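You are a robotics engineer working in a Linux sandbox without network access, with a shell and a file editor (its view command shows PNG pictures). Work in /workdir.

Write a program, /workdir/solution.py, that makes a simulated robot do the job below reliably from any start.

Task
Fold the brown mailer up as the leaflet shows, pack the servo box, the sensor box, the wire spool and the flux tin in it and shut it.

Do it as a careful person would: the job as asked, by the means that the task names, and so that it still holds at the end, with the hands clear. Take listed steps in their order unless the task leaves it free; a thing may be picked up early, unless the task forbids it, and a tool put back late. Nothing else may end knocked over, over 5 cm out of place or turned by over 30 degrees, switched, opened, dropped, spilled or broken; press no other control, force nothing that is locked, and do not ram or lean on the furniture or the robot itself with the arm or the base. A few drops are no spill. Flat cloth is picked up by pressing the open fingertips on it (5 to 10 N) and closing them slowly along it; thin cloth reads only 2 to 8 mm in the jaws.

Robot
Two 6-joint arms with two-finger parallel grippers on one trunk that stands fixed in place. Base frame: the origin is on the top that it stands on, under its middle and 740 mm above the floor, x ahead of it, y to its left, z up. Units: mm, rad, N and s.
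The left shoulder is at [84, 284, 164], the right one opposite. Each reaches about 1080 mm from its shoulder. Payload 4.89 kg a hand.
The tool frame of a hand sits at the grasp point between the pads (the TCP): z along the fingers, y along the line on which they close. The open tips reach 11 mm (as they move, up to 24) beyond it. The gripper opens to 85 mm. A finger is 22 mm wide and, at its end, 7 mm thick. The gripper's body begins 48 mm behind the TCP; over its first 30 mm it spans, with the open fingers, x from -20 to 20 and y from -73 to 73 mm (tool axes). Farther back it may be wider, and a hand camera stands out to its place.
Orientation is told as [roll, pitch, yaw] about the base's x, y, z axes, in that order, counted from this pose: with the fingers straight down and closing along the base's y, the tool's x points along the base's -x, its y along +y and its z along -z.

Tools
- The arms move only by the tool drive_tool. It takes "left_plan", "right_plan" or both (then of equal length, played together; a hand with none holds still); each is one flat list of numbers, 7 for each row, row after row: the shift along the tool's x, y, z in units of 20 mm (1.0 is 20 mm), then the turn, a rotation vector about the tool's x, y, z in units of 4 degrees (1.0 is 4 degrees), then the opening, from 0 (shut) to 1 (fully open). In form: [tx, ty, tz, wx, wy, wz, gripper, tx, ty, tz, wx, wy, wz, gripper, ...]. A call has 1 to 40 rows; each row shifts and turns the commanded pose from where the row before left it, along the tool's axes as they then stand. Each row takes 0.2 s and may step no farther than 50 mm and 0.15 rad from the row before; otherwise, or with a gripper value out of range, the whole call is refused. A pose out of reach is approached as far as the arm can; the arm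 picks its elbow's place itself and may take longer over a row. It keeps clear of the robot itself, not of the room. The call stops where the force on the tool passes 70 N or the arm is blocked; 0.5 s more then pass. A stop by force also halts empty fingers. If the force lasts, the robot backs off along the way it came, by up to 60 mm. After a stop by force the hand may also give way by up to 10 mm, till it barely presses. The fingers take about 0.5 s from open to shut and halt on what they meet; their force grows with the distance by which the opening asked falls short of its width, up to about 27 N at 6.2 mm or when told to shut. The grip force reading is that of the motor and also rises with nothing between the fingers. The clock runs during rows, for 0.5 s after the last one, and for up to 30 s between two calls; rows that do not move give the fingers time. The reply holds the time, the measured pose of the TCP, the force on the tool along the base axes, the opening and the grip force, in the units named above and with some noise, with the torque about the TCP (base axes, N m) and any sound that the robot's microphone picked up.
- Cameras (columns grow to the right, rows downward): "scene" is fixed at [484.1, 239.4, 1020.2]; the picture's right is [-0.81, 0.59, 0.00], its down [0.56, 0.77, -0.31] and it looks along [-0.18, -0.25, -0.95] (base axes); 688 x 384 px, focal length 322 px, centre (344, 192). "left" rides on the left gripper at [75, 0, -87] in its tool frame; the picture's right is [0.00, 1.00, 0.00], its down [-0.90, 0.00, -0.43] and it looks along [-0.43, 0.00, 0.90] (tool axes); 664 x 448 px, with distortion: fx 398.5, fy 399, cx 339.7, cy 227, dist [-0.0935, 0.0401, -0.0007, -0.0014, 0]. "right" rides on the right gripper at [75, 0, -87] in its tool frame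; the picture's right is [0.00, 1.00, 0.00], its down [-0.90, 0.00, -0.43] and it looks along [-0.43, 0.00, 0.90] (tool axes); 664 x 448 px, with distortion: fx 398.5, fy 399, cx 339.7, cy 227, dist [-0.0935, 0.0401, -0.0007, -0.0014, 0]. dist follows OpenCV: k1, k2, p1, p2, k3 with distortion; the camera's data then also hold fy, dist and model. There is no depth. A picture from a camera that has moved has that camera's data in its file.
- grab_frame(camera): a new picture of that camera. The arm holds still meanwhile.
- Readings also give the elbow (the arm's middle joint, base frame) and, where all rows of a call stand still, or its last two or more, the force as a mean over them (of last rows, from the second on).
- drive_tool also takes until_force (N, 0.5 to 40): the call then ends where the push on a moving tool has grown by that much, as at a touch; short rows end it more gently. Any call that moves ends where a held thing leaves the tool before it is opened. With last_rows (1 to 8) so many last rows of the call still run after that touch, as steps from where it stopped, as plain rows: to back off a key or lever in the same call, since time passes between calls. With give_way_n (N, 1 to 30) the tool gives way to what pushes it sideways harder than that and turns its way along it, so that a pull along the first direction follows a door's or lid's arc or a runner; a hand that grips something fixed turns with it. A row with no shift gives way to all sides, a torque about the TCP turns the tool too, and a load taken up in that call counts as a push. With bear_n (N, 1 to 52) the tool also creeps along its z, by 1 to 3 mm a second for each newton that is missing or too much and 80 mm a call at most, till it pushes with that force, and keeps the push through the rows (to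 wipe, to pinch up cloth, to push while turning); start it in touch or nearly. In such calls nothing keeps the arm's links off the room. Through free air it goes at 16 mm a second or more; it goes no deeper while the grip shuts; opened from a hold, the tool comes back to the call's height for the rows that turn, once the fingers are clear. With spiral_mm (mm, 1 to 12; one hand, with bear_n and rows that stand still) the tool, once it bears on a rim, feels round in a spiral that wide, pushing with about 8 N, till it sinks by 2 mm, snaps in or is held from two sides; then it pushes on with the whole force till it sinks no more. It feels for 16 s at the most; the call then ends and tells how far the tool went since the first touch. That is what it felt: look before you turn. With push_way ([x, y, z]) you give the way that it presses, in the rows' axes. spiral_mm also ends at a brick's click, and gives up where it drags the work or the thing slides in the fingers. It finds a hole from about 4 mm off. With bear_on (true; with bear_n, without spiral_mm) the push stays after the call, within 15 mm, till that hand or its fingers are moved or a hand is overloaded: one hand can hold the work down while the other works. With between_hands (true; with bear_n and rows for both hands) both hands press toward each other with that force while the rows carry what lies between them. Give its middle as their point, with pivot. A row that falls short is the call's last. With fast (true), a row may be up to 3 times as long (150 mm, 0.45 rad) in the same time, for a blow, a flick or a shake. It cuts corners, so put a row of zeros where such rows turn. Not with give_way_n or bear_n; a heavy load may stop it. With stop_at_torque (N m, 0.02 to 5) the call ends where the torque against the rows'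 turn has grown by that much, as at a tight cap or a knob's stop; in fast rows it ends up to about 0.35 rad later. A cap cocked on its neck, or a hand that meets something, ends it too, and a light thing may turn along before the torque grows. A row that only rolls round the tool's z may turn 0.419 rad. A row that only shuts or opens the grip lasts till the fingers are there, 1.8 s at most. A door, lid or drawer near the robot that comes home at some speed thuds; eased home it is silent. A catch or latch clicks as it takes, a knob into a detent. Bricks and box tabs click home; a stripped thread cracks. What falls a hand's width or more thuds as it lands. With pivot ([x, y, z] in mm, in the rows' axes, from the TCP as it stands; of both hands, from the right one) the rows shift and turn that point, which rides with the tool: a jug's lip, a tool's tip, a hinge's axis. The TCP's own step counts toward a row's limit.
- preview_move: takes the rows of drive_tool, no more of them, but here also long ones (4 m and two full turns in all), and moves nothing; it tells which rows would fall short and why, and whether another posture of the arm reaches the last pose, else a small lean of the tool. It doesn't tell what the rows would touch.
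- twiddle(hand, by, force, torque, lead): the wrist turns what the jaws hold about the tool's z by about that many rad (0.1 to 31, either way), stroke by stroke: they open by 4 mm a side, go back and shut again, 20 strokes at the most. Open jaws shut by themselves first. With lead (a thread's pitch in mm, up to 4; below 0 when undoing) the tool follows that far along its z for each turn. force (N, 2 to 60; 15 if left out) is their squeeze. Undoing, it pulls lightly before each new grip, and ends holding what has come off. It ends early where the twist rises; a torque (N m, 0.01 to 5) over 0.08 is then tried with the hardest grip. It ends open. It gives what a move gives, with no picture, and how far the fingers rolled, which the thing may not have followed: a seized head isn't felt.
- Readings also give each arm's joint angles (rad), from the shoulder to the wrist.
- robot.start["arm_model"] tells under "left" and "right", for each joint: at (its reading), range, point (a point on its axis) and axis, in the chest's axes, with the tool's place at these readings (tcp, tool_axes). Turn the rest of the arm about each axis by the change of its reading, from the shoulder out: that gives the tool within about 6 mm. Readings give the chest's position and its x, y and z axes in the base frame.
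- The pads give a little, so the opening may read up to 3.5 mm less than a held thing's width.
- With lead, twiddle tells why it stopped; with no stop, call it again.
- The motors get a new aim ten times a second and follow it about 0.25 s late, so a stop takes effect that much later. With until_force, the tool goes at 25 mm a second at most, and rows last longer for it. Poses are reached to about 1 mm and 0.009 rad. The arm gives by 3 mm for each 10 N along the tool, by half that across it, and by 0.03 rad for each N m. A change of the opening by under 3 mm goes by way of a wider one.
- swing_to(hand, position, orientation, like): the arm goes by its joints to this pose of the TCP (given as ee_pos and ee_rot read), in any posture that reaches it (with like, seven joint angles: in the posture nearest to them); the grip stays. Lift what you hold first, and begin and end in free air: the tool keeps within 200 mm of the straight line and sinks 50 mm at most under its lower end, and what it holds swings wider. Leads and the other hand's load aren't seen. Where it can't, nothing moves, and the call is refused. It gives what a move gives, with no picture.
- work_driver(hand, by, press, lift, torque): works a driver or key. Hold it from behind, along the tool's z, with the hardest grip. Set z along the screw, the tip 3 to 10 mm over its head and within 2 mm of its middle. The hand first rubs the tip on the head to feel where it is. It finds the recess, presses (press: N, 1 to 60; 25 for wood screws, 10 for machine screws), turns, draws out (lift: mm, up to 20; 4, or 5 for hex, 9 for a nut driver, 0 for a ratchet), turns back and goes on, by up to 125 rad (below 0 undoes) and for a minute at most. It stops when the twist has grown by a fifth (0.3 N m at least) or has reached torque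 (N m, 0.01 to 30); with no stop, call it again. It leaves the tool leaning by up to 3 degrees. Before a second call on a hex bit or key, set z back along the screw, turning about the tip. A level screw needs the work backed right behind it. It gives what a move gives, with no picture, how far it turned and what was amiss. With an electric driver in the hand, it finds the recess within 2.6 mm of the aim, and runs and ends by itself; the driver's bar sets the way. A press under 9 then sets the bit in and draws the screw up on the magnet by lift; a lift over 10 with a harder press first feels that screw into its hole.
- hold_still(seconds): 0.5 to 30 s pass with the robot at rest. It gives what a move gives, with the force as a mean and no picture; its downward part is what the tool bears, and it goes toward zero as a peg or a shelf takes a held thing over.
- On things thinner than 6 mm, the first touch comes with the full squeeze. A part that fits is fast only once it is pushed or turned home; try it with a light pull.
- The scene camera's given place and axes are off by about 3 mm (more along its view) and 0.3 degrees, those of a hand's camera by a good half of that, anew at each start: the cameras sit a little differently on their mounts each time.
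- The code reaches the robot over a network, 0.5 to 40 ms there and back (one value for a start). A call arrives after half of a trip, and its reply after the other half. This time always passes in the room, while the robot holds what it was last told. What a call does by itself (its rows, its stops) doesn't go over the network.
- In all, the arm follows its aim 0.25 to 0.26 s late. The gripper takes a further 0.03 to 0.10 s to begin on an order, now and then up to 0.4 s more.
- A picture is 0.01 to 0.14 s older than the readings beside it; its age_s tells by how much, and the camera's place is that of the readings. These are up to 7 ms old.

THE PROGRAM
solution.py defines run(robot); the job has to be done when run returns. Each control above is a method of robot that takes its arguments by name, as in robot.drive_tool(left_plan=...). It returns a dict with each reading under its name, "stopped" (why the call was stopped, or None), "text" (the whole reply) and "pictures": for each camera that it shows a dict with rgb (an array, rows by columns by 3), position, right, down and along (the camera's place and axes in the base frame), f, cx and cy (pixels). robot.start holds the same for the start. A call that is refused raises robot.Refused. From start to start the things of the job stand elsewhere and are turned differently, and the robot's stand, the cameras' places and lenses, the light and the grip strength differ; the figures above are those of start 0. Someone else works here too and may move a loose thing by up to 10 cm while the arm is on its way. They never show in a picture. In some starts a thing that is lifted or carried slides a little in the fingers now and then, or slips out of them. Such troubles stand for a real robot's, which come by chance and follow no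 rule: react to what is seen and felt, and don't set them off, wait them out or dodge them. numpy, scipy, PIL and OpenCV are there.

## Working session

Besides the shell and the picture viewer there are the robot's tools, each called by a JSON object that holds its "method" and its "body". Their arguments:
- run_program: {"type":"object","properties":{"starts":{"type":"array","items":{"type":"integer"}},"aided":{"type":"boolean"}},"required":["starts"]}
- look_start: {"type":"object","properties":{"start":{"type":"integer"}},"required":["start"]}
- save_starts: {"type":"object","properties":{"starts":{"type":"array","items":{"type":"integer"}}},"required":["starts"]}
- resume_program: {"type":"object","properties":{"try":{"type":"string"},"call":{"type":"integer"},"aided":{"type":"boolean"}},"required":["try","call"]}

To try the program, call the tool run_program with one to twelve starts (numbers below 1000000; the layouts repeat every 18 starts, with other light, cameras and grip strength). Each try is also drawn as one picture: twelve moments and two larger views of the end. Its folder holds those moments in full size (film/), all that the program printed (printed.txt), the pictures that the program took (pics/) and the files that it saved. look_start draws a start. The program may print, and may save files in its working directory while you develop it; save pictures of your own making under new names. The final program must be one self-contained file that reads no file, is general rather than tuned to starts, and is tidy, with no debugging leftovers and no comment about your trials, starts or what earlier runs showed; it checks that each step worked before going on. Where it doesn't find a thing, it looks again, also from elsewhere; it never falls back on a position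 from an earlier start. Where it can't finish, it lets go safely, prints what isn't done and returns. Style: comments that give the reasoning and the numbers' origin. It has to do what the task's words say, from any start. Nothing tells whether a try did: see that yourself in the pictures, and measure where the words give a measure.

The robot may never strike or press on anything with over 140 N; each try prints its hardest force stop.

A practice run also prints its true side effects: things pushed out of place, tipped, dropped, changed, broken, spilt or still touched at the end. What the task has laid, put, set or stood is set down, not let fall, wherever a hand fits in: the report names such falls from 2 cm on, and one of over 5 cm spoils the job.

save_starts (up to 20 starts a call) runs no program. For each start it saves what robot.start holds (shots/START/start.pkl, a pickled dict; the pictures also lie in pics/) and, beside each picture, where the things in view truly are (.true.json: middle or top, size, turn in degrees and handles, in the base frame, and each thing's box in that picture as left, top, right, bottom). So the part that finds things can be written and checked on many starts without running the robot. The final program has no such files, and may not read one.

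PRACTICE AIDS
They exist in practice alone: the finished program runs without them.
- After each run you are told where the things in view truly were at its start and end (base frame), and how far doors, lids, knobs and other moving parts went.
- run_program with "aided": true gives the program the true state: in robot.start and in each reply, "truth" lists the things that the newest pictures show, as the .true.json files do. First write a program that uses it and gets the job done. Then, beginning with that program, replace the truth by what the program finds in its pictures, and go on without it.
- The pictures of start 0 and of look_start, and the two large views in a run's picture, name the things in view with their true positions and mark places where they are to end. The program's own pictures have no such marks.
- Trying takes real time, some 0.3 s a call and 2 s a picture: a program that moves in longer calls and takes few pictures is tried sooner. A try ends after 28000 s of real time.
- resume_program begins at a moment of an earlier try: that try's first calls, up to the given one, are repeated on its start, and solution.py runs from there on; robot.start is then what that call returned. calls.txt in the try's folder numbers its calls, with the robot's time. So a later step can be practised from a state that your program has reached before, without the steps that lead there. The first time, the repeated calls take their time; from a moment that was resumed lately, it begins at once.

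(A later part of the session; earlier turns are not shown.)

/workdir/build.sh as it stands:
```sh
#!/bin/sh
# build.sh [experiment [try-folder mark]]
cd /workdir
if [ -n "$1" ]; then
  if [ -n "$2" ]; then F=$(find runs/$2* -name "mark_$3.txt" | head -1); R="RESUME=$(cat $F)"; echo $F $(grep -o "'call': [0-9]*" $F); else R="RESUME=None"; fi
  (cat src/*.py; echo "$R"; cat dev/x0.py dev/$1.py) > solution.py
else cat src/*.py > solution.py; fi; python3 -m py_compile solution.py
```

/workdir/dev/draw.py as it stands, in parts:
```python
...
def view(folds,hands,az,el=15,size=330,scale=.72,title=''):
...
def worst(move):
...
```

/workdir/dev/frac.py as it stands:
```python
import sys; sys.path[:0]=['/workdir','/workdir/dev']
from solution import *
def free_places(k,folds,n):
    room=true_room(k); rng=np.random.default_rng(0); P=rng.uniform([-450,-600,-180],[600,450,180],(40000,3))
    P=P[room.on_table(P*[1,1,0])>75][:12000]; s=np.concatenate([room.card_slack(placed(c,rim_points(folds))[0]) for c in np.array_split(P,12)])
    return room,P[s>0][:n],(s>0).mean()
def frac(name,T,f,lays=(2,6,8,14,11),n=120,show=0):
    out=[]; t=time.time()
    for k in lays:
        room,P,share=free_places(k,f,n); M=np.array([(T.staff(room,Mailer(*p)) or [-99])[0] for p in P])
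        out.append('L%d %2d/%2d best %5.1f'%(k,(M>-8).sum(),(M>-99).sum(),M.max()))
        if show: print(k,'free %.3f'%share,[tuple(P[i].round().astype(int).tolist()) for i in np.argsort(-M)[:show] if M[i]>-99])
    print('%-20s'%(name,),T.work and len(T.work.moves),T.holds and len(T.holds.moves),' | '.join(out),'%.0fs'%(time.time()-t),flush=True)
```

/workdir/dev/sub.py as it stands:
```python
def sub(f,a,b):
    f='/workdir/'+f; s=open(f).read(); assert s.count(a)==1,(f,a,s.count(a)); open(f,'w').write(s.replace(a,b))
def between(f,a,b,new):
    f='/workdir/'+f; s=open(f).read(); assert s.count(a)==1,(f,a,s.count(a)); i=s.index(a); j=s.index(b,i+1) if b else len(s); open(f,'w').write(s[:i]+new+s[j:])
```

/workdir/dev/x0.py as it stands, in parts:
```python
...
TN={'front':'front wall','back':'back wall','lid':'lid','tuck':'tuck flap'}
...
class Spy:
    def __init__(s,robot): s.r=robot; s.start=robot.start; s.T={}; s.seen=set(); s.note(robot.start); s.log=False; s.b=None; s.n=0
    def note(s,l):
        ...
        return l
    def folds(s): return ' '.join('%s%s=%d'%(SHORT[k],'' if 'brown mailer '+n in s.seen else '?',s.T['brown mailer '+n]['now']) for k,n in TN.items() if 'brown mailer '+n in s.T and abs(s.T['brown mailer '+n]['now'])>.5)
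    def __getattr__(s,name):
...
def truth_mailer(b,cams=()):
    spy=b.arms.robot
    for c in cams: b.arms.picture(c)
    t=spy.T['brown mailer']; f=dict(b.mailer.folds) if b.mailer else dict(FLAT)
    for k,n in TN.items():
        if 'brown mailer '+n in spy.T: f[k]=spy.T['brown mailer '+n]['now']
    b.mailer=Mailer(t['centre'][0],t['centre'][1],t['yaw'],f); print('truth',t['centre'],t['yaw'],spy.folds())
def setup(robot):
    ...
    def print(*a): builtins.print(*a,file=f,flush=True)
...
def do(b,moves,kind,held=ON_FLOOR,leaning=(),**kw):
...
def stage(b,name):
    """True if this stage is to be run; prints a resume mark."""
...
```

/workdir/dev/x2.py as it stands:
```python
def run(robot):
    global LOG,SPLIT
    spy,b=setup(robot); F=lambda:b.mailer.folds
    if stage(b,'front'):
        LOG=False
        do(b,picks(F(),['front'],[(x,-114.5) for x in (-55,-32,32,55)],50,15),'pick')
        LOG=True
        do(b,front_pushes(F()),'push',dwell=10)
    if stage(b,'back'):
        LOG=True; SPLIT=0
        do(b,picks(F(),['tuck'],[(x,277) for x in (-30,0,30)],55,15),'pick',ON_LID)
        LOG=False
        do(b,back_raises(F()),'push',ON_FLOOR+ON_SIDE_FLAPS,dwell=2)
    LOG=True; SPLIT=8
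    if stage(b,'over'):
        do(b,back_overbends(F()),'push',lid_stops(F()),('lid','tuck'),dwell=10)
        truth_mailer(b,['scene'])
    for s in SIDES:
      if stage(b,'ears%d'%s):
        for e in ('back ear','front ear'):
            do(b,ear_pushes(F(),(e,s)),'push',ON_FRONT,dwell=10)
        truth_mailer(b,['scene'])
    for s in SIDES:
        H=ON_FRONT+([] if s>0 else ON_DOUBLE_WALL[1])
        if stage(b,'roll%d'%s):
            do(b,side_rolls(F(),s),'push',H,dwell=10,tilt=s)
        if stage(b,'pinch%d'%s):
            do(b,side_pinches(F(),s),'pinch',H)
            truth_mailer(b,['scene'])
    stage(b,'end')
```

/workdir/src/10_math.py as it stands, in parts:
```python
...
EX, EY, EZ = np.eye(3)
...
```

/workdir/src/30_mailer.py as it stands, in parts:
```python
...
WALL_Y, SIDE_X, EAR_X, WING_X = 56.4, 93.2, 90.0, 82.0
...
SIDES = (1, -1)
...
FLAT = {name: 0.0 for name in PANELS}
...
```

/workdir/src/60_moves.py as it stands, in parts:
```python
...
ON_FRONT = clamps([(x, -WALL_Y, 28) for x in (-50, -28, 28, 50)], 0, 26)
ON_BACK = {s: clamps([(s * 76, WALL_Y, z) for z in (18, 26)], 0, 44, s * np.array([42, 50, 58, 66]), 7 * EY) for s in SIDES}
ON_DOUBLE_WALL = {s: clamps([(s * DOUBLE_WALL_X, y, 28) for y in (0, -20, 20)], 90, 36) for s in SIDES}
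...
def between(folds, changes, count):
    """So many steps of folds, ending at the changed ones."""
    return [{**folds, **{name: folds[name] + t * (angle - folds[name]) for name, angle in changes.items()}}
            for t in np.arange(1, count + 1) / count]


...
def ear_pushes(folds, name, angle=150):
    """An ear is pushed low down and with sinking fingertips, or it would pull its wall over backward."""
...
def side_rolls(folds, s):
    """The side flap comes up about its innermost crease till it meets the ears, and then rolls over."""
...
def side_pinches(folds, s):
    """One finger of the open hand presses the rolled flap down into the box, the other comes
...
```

```bash
cd /workdir/dev; cat > f3.py <<'E'
from frac import *
from draw import *
f={**FLAT,'front':88,'tuck':22,'back':72,'lid':-28,('front ear',1):88,('back ear',1):88,('front ear',-1):-10,('back ear',-1):-7,('outer',1):45,('top',1):30,('inner',1):53}
for h in ON_BACK[-1]:
    h.folds=[f]*3+[{**f,'back':90}]; print((h.R[0][:,2]*100).round(),(h.R[0][:,0]*100).round(),h.p[3].round(),worst(h))
h=ON_BACK[-1][11]
cv2.imwrite('../pics/v.png',np.hstack([view(f,[(h.p[3],h.R[3],44)],az,el,420,.9) for az,el in ((-90,0),(0,0),(90,89),(-40,25))]))
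E
export OMP_NUM_THREADS=1 OPENBLAS_NUM_THREADS=1; python3 f3.py
```

```text
[ 67.   0. -74.] [74.  0. 67.] [-92.  56.  36.] [(2, -4.9, ('wing', -1), 16), (1, -3.9, ('wing', -1), 6), (3, -3.3, ('wing', -1), 22)]
[ 77.   0. -64.] [64.  0. 77.] [-94.  56.  33.] [(2, 3.9, ('wing', -1), 12), (3, 3.9, ('wing', -1), 22), (1, 4.8, ('wing', -1), 2)]
[ 85.   0. -53.] [53.  0. 85.] [-96.  56.  31.] [(3, 4.1, ('back ear', -1), 20), (1, 7.1, ('back ear', -1), 0), (2, 8.0, ('back ear', -1), 10)]
[ 91.   0. -41.] [41.  0. 91.] [-98.  56.  28.] [(3, 2.9, ('back ear', -1), 20), (1, 7.4, ('back ear', -1), 2), (2, 8.3, ('back ear', -1), 20)]
[ 67.   0. -74.] [-74.   0. -67.] [-92.  56.  36.] [(2, -4.9, ('wing', -1), 17), (1, -3.9, ('wing', -1), 5), (3, -3.3, ('wing', -1), 21)]
[ 77.   0. -64.] [-64.   0. -77.] [-94.  56.  33.] [(2, 3.9, ('wing', -1), 13), (3, 3.9, ('wing', -1), 21), (1, 4.8, ('wing', -1), 1)]
[ 85.   0. -53.] [-53.   0. -85.] [-96.  56.  31.] [(3, -12.8, ('inner', -1), 31), (2, -0.5, ('inner', -1), 31), (1, 7.1, ('back ear', -1), 3)]
[ 91.   0. -41.] [-41.   0. -91.] [-98.  56.  28.] [(3, -13.4, ('inner', -1), 31), (2, -8.8, ('inner', -1), 31), (1, 7.4, ('back ear', -1), 1)]
[ 67.   0. -74.] [74.  0. 67.] [-92.  56.  44.] [(2, -9.1, ('wing', -1), 12), (3, -7.1, ('wing', -1), 22), (1, -2.7, ('wing', -1), 6)]
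[ 77.   0. -64.] [64.  0. 77.] [-94.  56.  41.] [(2, -2.8, ('wing', -1), 12), (3, -1.4, ('wing', -1), 22), (1, 0.4, ('wing', -1), 2)]
[ 85.   0. -53.] [53.  0. 85.] [-96.  56.  39.] [(2, 5.6, ('wing', -1), 12), (1, 8.0, ('wing', -1), 2), (3, 8.0, ('wing', -1), 22)]
[ 91.   0. -41.] [41.  0. 91.] [-98.  56.  36.] [(3, 4.0, ('back ear', -1), 20), (2, 7.0, ('back ear', -1), 10), (1, 7.5, ('back ear', -1), 0)]
[ 67.   0. -74.] [-74.   0. -67.] [-92.  56.  44.] [(2, -9.1, ('wing', -1), 13), (3, -7.1, ('wing', -1), 21), (1, -2.7, ('wing', -1), 5)]
[ 77.   0. -64.] [-64.   0. -77.] [-94.  56.  41.] [(2, -2.8, ('wing', -1), 13), (3, -1.4, ('wing', -1), 21), (1, 0.4, ('wing', -1), 1)]
[ 85.   0. -53.] [-53.   0. -85.] [-96.  56.  39.] [(3, -5.6, ('inner', -1), 31), (2, 5.6, ('wing', -1), 13), (1, 8.0, ('wing', -1), 1)]
[ 91.   0. -41.] [-41.   0. -91.] [-98.  56.  36.] [(3, -17.6, ('inner', -1), 31), (2, -8.6, ('inner', -1), 31), (1, 7.5, ('back ear', -1), 3)]
```

View /workdir/pics/v.png

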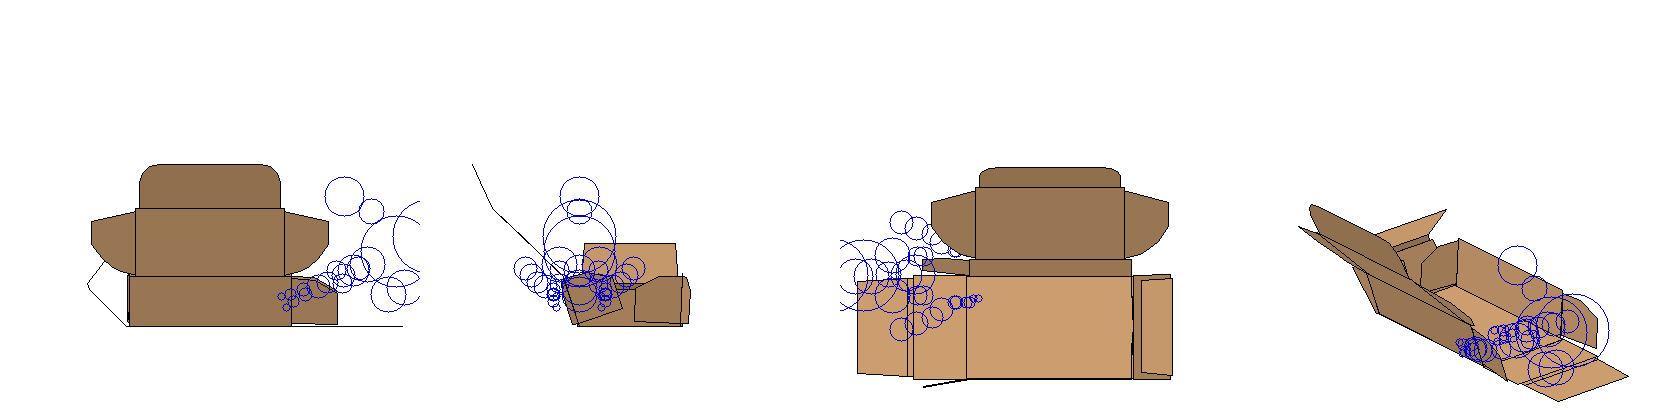

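```bash
cd /workdir; python3 - <<'E'
import sys; sys.path.insert(0,'dev')
from sub import *
M='src/60_moves.py'
sub(M,'''[(s * 76, WALL_Y, z) for z in (18, 26)], 0, 44, s * np.array([42, 50, 58, 66]), 7 * EY)''','''[(s * 76, WALL_Y, 20)], 0, 44, s * np.array([50, 55, 60]), 7 * EY)''')
between('dev/x2.py','    for s in SIDES:\n      if stage(b,\'ears',None,'''    for s in SIDES:
        H=ON_FRONT+([] if s>0 else ON_DOUBLE_WALL[1])
        if stage(b,'ears%d'%s):
            LOG=False
            for e in ('back ear','front ear'):
                do(b,ear_pushes(F(),(e,s)),'push',ON_FRONT,dwell=10)
        LOG=True
        if stage(b,'roll%d'%s):
            do(b,side_rolls(F(),s),'push',H,dwell=10,tilt=s)
        SPLIT=4
        if stage(b,'pinch%d'%s):
            do(b,side_pinches(F(),s),'pinch',ON_BACK[-s] if s>0 else H,[('wing',-s),('back ear',-s),'back'])
            truth_mailer(b,['scene','left','right'])
            if F()['inner',s]<80 or F()['top',s]<80: break
    stage(b,'end')
''')
sub('dev/x0.py',"""else '?',s.T['brown mailer '+n]['now']) for k,n in TN.items() if 'brown mailer '+n in s.T and abs(s.T['brown mailer '+n]['now'])>.5)""","""else '?',s.T['brown mailer '+n]['now']) for k,n in TN.items() if 'brown mailer '+n in s.T and abs(s.T['brown mailer '+n]['now'])>1 and (every or s.told.get(k)!=round(s.T['brown mailer '+n]['now'])) and not s.told.update({k:round(s.T['brown mailer '+n]['now'])}))""")
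sub('dev/x0.py',"def folds(s):","def folds(s,every=False):")
sub('dev/x0.py',"s.b=None; s.n=0","s.b=None; s.n=0; s.told={}")
sub('dev/x0.py',"t['yaw'],spy.folds())","t['yaw'],spy.folds(True))")
E
sed "s/'name': 'ears-1'/'name': 'roll1'/" runs/028_start2/mark_ears-1.txt > runs/028_start2/mark_A.txt; ./build.sh x2 028 A
```

```text
runs/028_start2/mark_A.txt 'call': 159
```

{"method": "resume_program", "body": {"try": "runs/028_start2", "call": 159, "aided": true}}

```text
start 2: the program crashed; ended at 452 s after 41 calls; force stops 0; side effects: mailer back is still touched; mailer left back ear is still touched; mailer right side is still touched; mailer right roll is still touched; mailer right inner is still touched; picture: runs/029_start2/film.png
truly, at the start (base frame, mm): brown mailer middle [323.0, -148.0, 2.0], turned 96.0 degrees; servo box middle [182.0, 310.0, 17.0], turned -95.0 degrees; brown mailer inside top [319.0, -149.0, 3.0], turned 96.0 degrees; sensor box middle [282.0, 203.0, 17.0], turned -105.0 degrees; wire spool middle [168.0, 221.0, 17.0], turned -99.0 degrees; flux tin middle [296.0, 292.0, 17.0], turned -79.0 degrees; packing board middle [234.0, 256.0, 4.0], turned -99.0 degrees; brown mailer right front ear middle [395.0, -26.0, 2.0], turned to -0.0 degrees (shut 90.0, open 0.0); brown mailer front wall middle [408.0, -140.0, 2.0], turned to -0.0 degrees (shut 90.0, open 0.0); brown mailer left front ear middle [418.0, -254.0, 2.0], turned to -0.0 degrees (shut 90.0, open 0.0); brown mailer right outer wall middle [311.0, -26.0, 2.0], turned to -0.0 degrees (shut 90.0, open 0.0); brown mailer right wall top middle [308.0, 6.0, 2.0], turned to 0.0 degrees (shut 90.0, open 0.0); brown mailer right inner wall middle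 [305.0, 38.0, 2.0], turned to 0.0 degrees (shut 90.0, open 0.0); brown mailer left outer wall middle [335.0, -270.0, 2.0], turned to -0.0 degrees (shut 90.0, open 0.0); brown mailer left wall top middle [338.0, -302.0, 2.0], turned to 0.0 degrees (shut 90.0, open 0.0); brown mailer right back ear middle [228.0, -42.0, 2.0], turned to 0.0 degrees (shut 90.0, open 0.0)
truly, at the end (base frame, mm): brown mailer middle [300.0, -202.0, 2.0], turned -44.0 degrees; servo box middle [182.0, 310.0, 17.0], turned -95.0 degrees; brown mailer inside top [303.0, -199.0, 3.0], turned -44.0 degrees; sensor box middle [282.0, 203.0, 17.0], turned -105.0 degrees; wire spool middle [168.0, 221.0, 17.0], turned -99.0 degrees; flux tin middle [296.0, 292.0, 17.0], turned -79.0 degrees; brown mailer right inner wall middle [356.0, -255.0, 53.0], turned to 117.1 degrees (shut 90.0, open 0.0); brown mailer left back ear middle [256.0, -81.0, 29.0], turned to -0.4 degrees (shut 90.0, open 0.0); brown mailer right wall top middle [375.0, -273.0, 62.0], turned to 7.2 degrees (shut 90.0, open 0.0); brown mailer right outer wall middle [371.0, -269.0, 30.0], turned to 80.8 degrees (shut 90.0, open 0.0); brown mailer right front ear middle [342.0, -288.0, 31.0], turned to 90.6 degrees (shut 90.0, open 0.0); brown mailer right back ear middle [386.0, -240.0, 29.0], turned to 92.5 degrees (shut 90.0, open 0.0); brown mailer left outer wall middle [211.0, -117.0, 2.0], turned to 0.3 degrees (shut 90.0, open 0.0); brown mailer left lid wing middle [284.0, -69.0, 108.0], turned to 0.5 degrees (shut 90.0, open 0.0); brown mailer left wall top middle [188.0, -95.0, 2.0], turned to 0.2 degrees (shut 90.0, open 0.0); brown mailer back wall middle [339.0, -161.0, 31.0], turned to 89.5 degrees (shut 90.0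, open 0.0)
truly, parts that move: brown mailer right front ear turns from 90 (shut) to 0 (open) degrees: -0 at the start, -11 to 146.1 on the way, 90.6 at the end; brown mailer front wall turns from 90 (shut) to 0 (open) degrees: -0 at the start, -0 to 90.7 on the way, 86.1 at the end; brown mailer left front ear turns from 90 (shut) to 0 (open) degrees: -0 at the start, -11 to -0 on the way, -10.8 at the end; brown mailer right outer wall turns from 90 (shut) to 0 (open) degrees: -0 at the start, -0 to 90.5 on the way, 80.8 at the end; brown mailer right wall top turns from 90 (shut) to 0 (open) degrees: 0 at the start, -0.1 to 43.9 on the way, 7.2 at the end; brown mailer right inner wall turns from 90 (shut) to 0 (open) degrees: 0 at the start, 0 to 117.1 on the way, 117.1 at the end; brown mailer left outer wall turns from 90 (shut) to 0 (open) degrees: -0 at the start, -0 to 6.6 on the way, 0.3 at the end; brown mailer left wall top turns from 90 (shut) to 0 (open) degrees: 0 at the start, -0.6 to 0.2 on the way, 0.2 at the end
Traceback (most recent call last):
  File "solution.py", line 1320, in run
    do(b,side_pinches(F(),s),'pinch',ON_BACK[-s] if s>0 else H,[('wing',-s),('back ear',-s),'back'])
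    ~~^^^^^^^^^^^^^^^^^^^^^^^^^^^^^^^^^^^^^^^^^^^^^^^^^^^^^^^^^^^^^^^^^^^^^^^^^^^^^^^^^^^^^^^^^^^^^^
  File "solution.py", line 1279, in do
    getattr(b,kind)(hand,move,**kw); spy.log=False
    ~~~~~~~~~~~~~~~^^^^^^^^^^^^^^^^
  File "solution.py", line 1203, in pinch
    self.arms.drive(hand, [pose], opening, step=6)
    ~~~~~~~~~~~~~~~^^^^^^^^^^^^^^^^^^^^^^^^^^^^^^^
  File "solution.py", line 483, in drive
    raise Trouble(f"the {hand} arm did not get through: {stopped or 'it fell short'}")
<run_path>.Trouble: the left arm did not get through: it fell short
```

```bash
cd /workdir; cat > lg.sh <<'E'
#!/bin/sh
sed -E 's/array//g; s/  +/ /g; s/\[ /[/g; s/ \]/]/g' /workdir/runs/$1*/log.txt | cut -c1-${2:-230}
E
chmod +x lg.sh; ./lg.sh 029; ls runs/029_start2/film
```

```text
== STAGE roll1 159
task 0.5s 0.5s (-3.6, 'right', ([221.5, 4.9, 42.6]), ([-48.9, -20.8, -84.7]), (([-34.2, -56.4, 51.]), ([25.9, 0. , -96.6])))
truth [297.0, -200.0, 2.0] -44.0 front=89 back=72 lid?=-29 tuck?=23 fe+=86 be+=88 fe-=-10 be-=-6
 #167 r t378 [238.7 10. 43.1] F [0.6 0.3 0.1] w0.0 H [0.7 -0.7 1.2] [0. 0.] -44.0 
 #168 l t379 [-39.5 -57.7 60.3] F [1.1 0.3 0.9] w2.9 front=90 be-=-6 o-=6 H [0. 0. 0.5] [-0.7 -0.7] -44.0 7 
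 #169 r t380 [222.5 8.7 43.3] F [0.5 -0.5 0.] w0.0 o+=1 o-=6 H [-0.4 1. 0.6] [-0.7 -0.7] -44.0 7 
 #170 l t382 [-31. -56.7 53.2] F [-0.6 0. -0.1] w2.9 front=89 o+=12 t+=7 i+=6 H [1. 0.4 -0.4] [1.4 -0.] -44.0 
 #171 r t384 [198.9 9.1 83.6] F [0.2 -1.1 0.4] w0.0 o+=32 t+=9 i+=8 H [-0.8 0.6 0.4] [1.4 -0.] -44.0 
 #172 r t386 [157.1 7.7 115.2] F [0.8 0.3 -0.5] w0.0 o+=60 t+=7 i+=7 H [-1.7 -0.8 -0.3] [1.4 -0.] -44.0 
 #173 r t388 [110.6 6.3 126.8] F [0.4 -0.7 -0.2] w0.0 fe+=89 o+=86 t+=6 i+=6 H [-1.1 -0.8 0.6] [1.4 -0.] -44.0 
 #174 r t390 [69.8 5. 110.] F [1.8 0.2 0.4] w0.0 fe+=90 be+=95 o+=90 t+=43 i+=13 H [-2. 0.3 -0.3] [1.4 -0.] -44.0 
 #175 r t392 [50. 6.6 68.] F [-1. -0.7 2.6] w0.0 be+=94 t+=43 i+=79 H [0.4 1.1 -0.5] [2.1 0.7] -44.0 
 #176 r t393 [53. 6.1 63.] F [-0.5 0.6 5.1] w0.0 be+=92 t+=39 i+=91 H [-0.1 1. 1.7] [2.1 0.7] -44.0 
 #177 r t404 [53.6 5.6 61.7] F [-1.3 -0.1 2.4] w0.0 back=73 fe+=89 be+=88 o+=88 i+=93 H [1.1 1.5 -1.5] [2.1 0.7] -44.0 
 #178 r t406 [99.5 5.1 100.9] F [1. -0.2 0.8] w0.0 fe+=86 be+=84 o+=46 t+=36 i+=67 H [-1.3 -0.2 1.1] [1.4 -0.] -44.0 
 #179 r t407 [129.7 5.3 117.7] F [-0.8 0.6 -1.2] w0.0 o+=45 t+=29 i+=54 H [0.1 0.4 0.1] [1.4 -0.] -44.0 
 #180 r t408 [147. 19.6 184.6] F [-0.4 0.1 0.8] w0.0 be-=-5 H [-0.5 -0.5 0.4] [1.4 -0.] -44.0 
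truth [298.0, -201.0, 2.0] -44.0 front=89 back=73 lid?=-29 tuck?=23 fe+=86 be+?=84 o+?=45 t+=29 i+=54 fe-=-10 be-=-5
== STAGE pinch1 185
task 0.2s 0.1s (-5.2, 'left', ([144. , -6.4, 101.2]), ([0. , -20.8, -97.8]), (([-95.5, 56.4, 33.7]), ([81.9, 0. , -57.4])))
truth [299.0, -201.0, 2.0] -44.0 front?=86 back=89 lid?=-29 tuck?=23 fe+?=86 be+?=84 o+?=45 t+=29 i+=54 fe-=-10
 #193 l t443 [148.1 -4.6 117.7] F [-0.2 -0.2 0.8] w66.0 H [0.9 -0.1 2.4] [0.7 0.7] -44.0 
 #194 l t445 [141.9 -7.4 102.6] F [0.4 0.8 0.4] w66.0 be+=87 o+=47 t+=30 i+=57 H [0.6 -1.4 1.5] [0.7 0.7] -44.0 
 #195 l t446 [118.9 -7.1 97.5] F [-0.9 -0.3 -0.1] w66.0 o+=60 t+=33 i+=61 H [-0.3 0.5 0.3] [0. 0.] -44.0 
 #196 l t447 [102.1 -8.1 86.5] F [0.6 -0.2 0.1] w66.0 o+=69 t+=38 i+=68 H [1.1 -0.3 1.4] [0. 0.] -44.0 
 #197 l t449 [91.1 -7.1 71.4] F [1. 0.1 2.] w66.0 o+=74 t+=43 i+=76 H [-0.6 -1.3 3.9] [0. 0.] -44.0 
 #198 l t450 [87.8 -7.4 66.4] F [-2.3 -0.5 7.] w67.7 fe+=89 o+=76 t+=32 i+=90 H [0.1 -0. 0.4] [0. 0.] -44.0 
 #199 l t451 [84.4 -6.6 67.6] F [-6.5 -0. 24.] w52.3 fe+=90 be+=91 o+=79 t+=14 i+=109 H [2.4 -2. 1.3] [1.4 -0.] -44.0 
 #200 l t452 [82.5 -6. 66.9] F [-17.2 -0.9 32.2] w45.8 back=89 fe+=90 o+=80 t+=7 i+=117 H [4.2 -1.5 1.9] [1.4 -0.] -44.0 
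00_223s.png
01_235s.png
02_248s.png
03_264s.png
04_281s.png
05_306s.png
06_347s.png
07_372s.png
08_392s.png
09_413s.png
10_437s.png
11_452s.png
```

View /workdir/runs/029_start2/film.png

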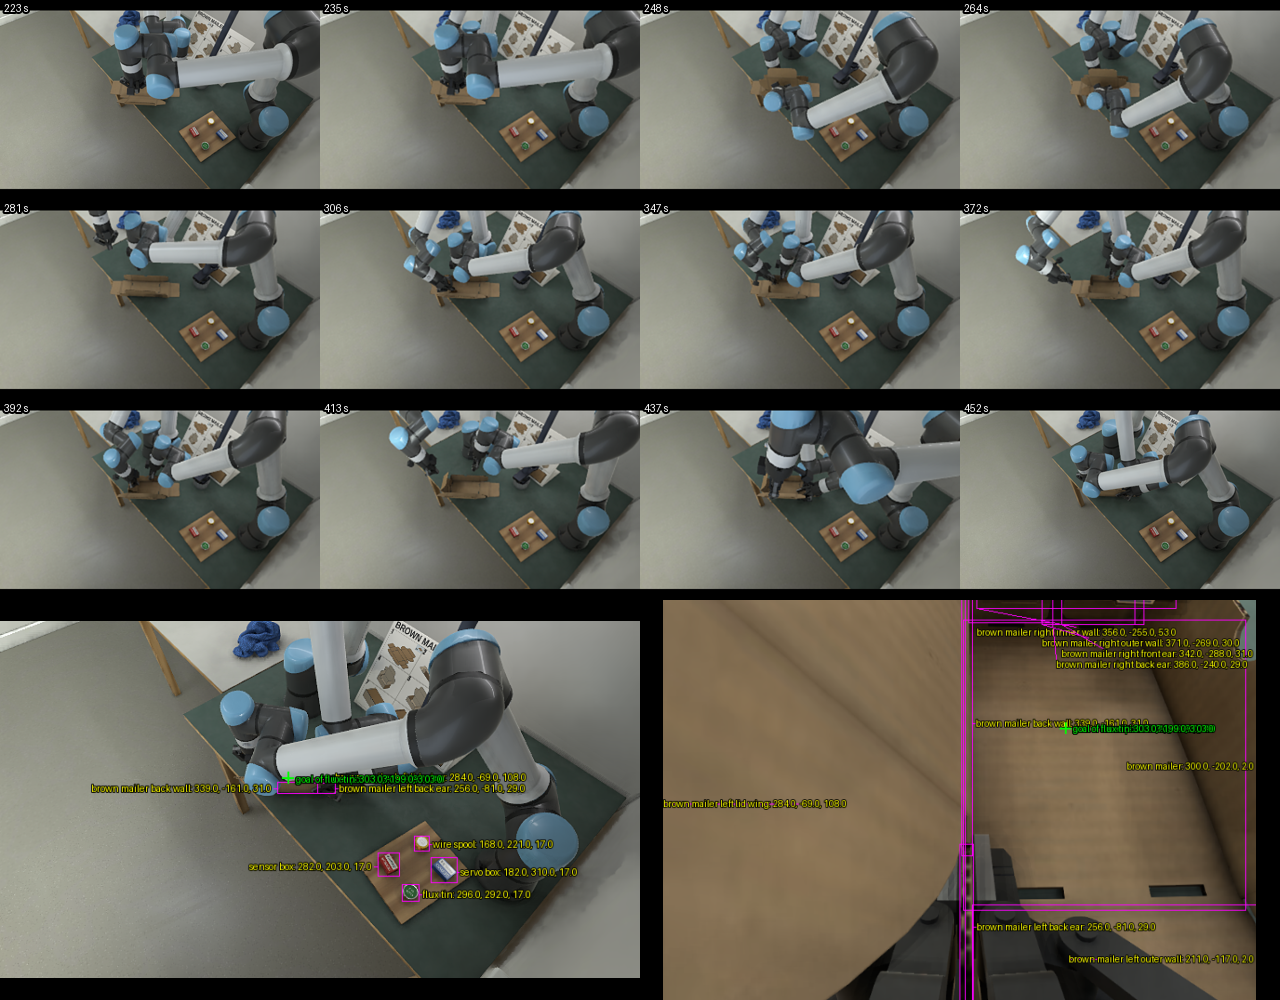

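```bash
cd /workdir && ls && wc -l src/*.py dev/*.py
```

```text
__pycache__
build.sh
dev
geo.py
lg.sh
pics
runs
shots
solution.py
src
start0
tab.py
tri.py
    49 src/10_math.py
   137 src/20_arm.py
   128 src/30_mailer.py
   109 src/40_plan.py
    85 src/50_robot.py
   424 src/60_moves.py
    73 src/65_places.py
   202 src/70_work.py
    85 dev/base0.py
    19 dev/chk1.py
    13 dev/chk2.py
    23 dev/draw.py
    21 dev/dry.py
    19 dev/e1.py
    15 dev/e10.py
    24 dev/e2.py
    27 dev/e3.py
    30 dev/e4.py
    24 dev/e5.py
    17 dev/e6.py
    31 dev/e7.py
    27 dev/e8.py
    23 dev/e9.py
    25 dev/f1.py
     8 dev/f2.py
     7 dev/f3.py
    21 dev/fake.py
    13 dev/frac.py
    31 dev/kin.py
     4 dev/sub.py
    29 dev/t1.py
     9 dev/t2.py
    17 dev/v1.py
    21 dev/v2.py
    26 dev/viz.py
    20 dev/why.py
    83 dev/x0.py
     7 dev/x1.py
    32 dev/x2.py
    22 dev/x3.py
  1980 total
```

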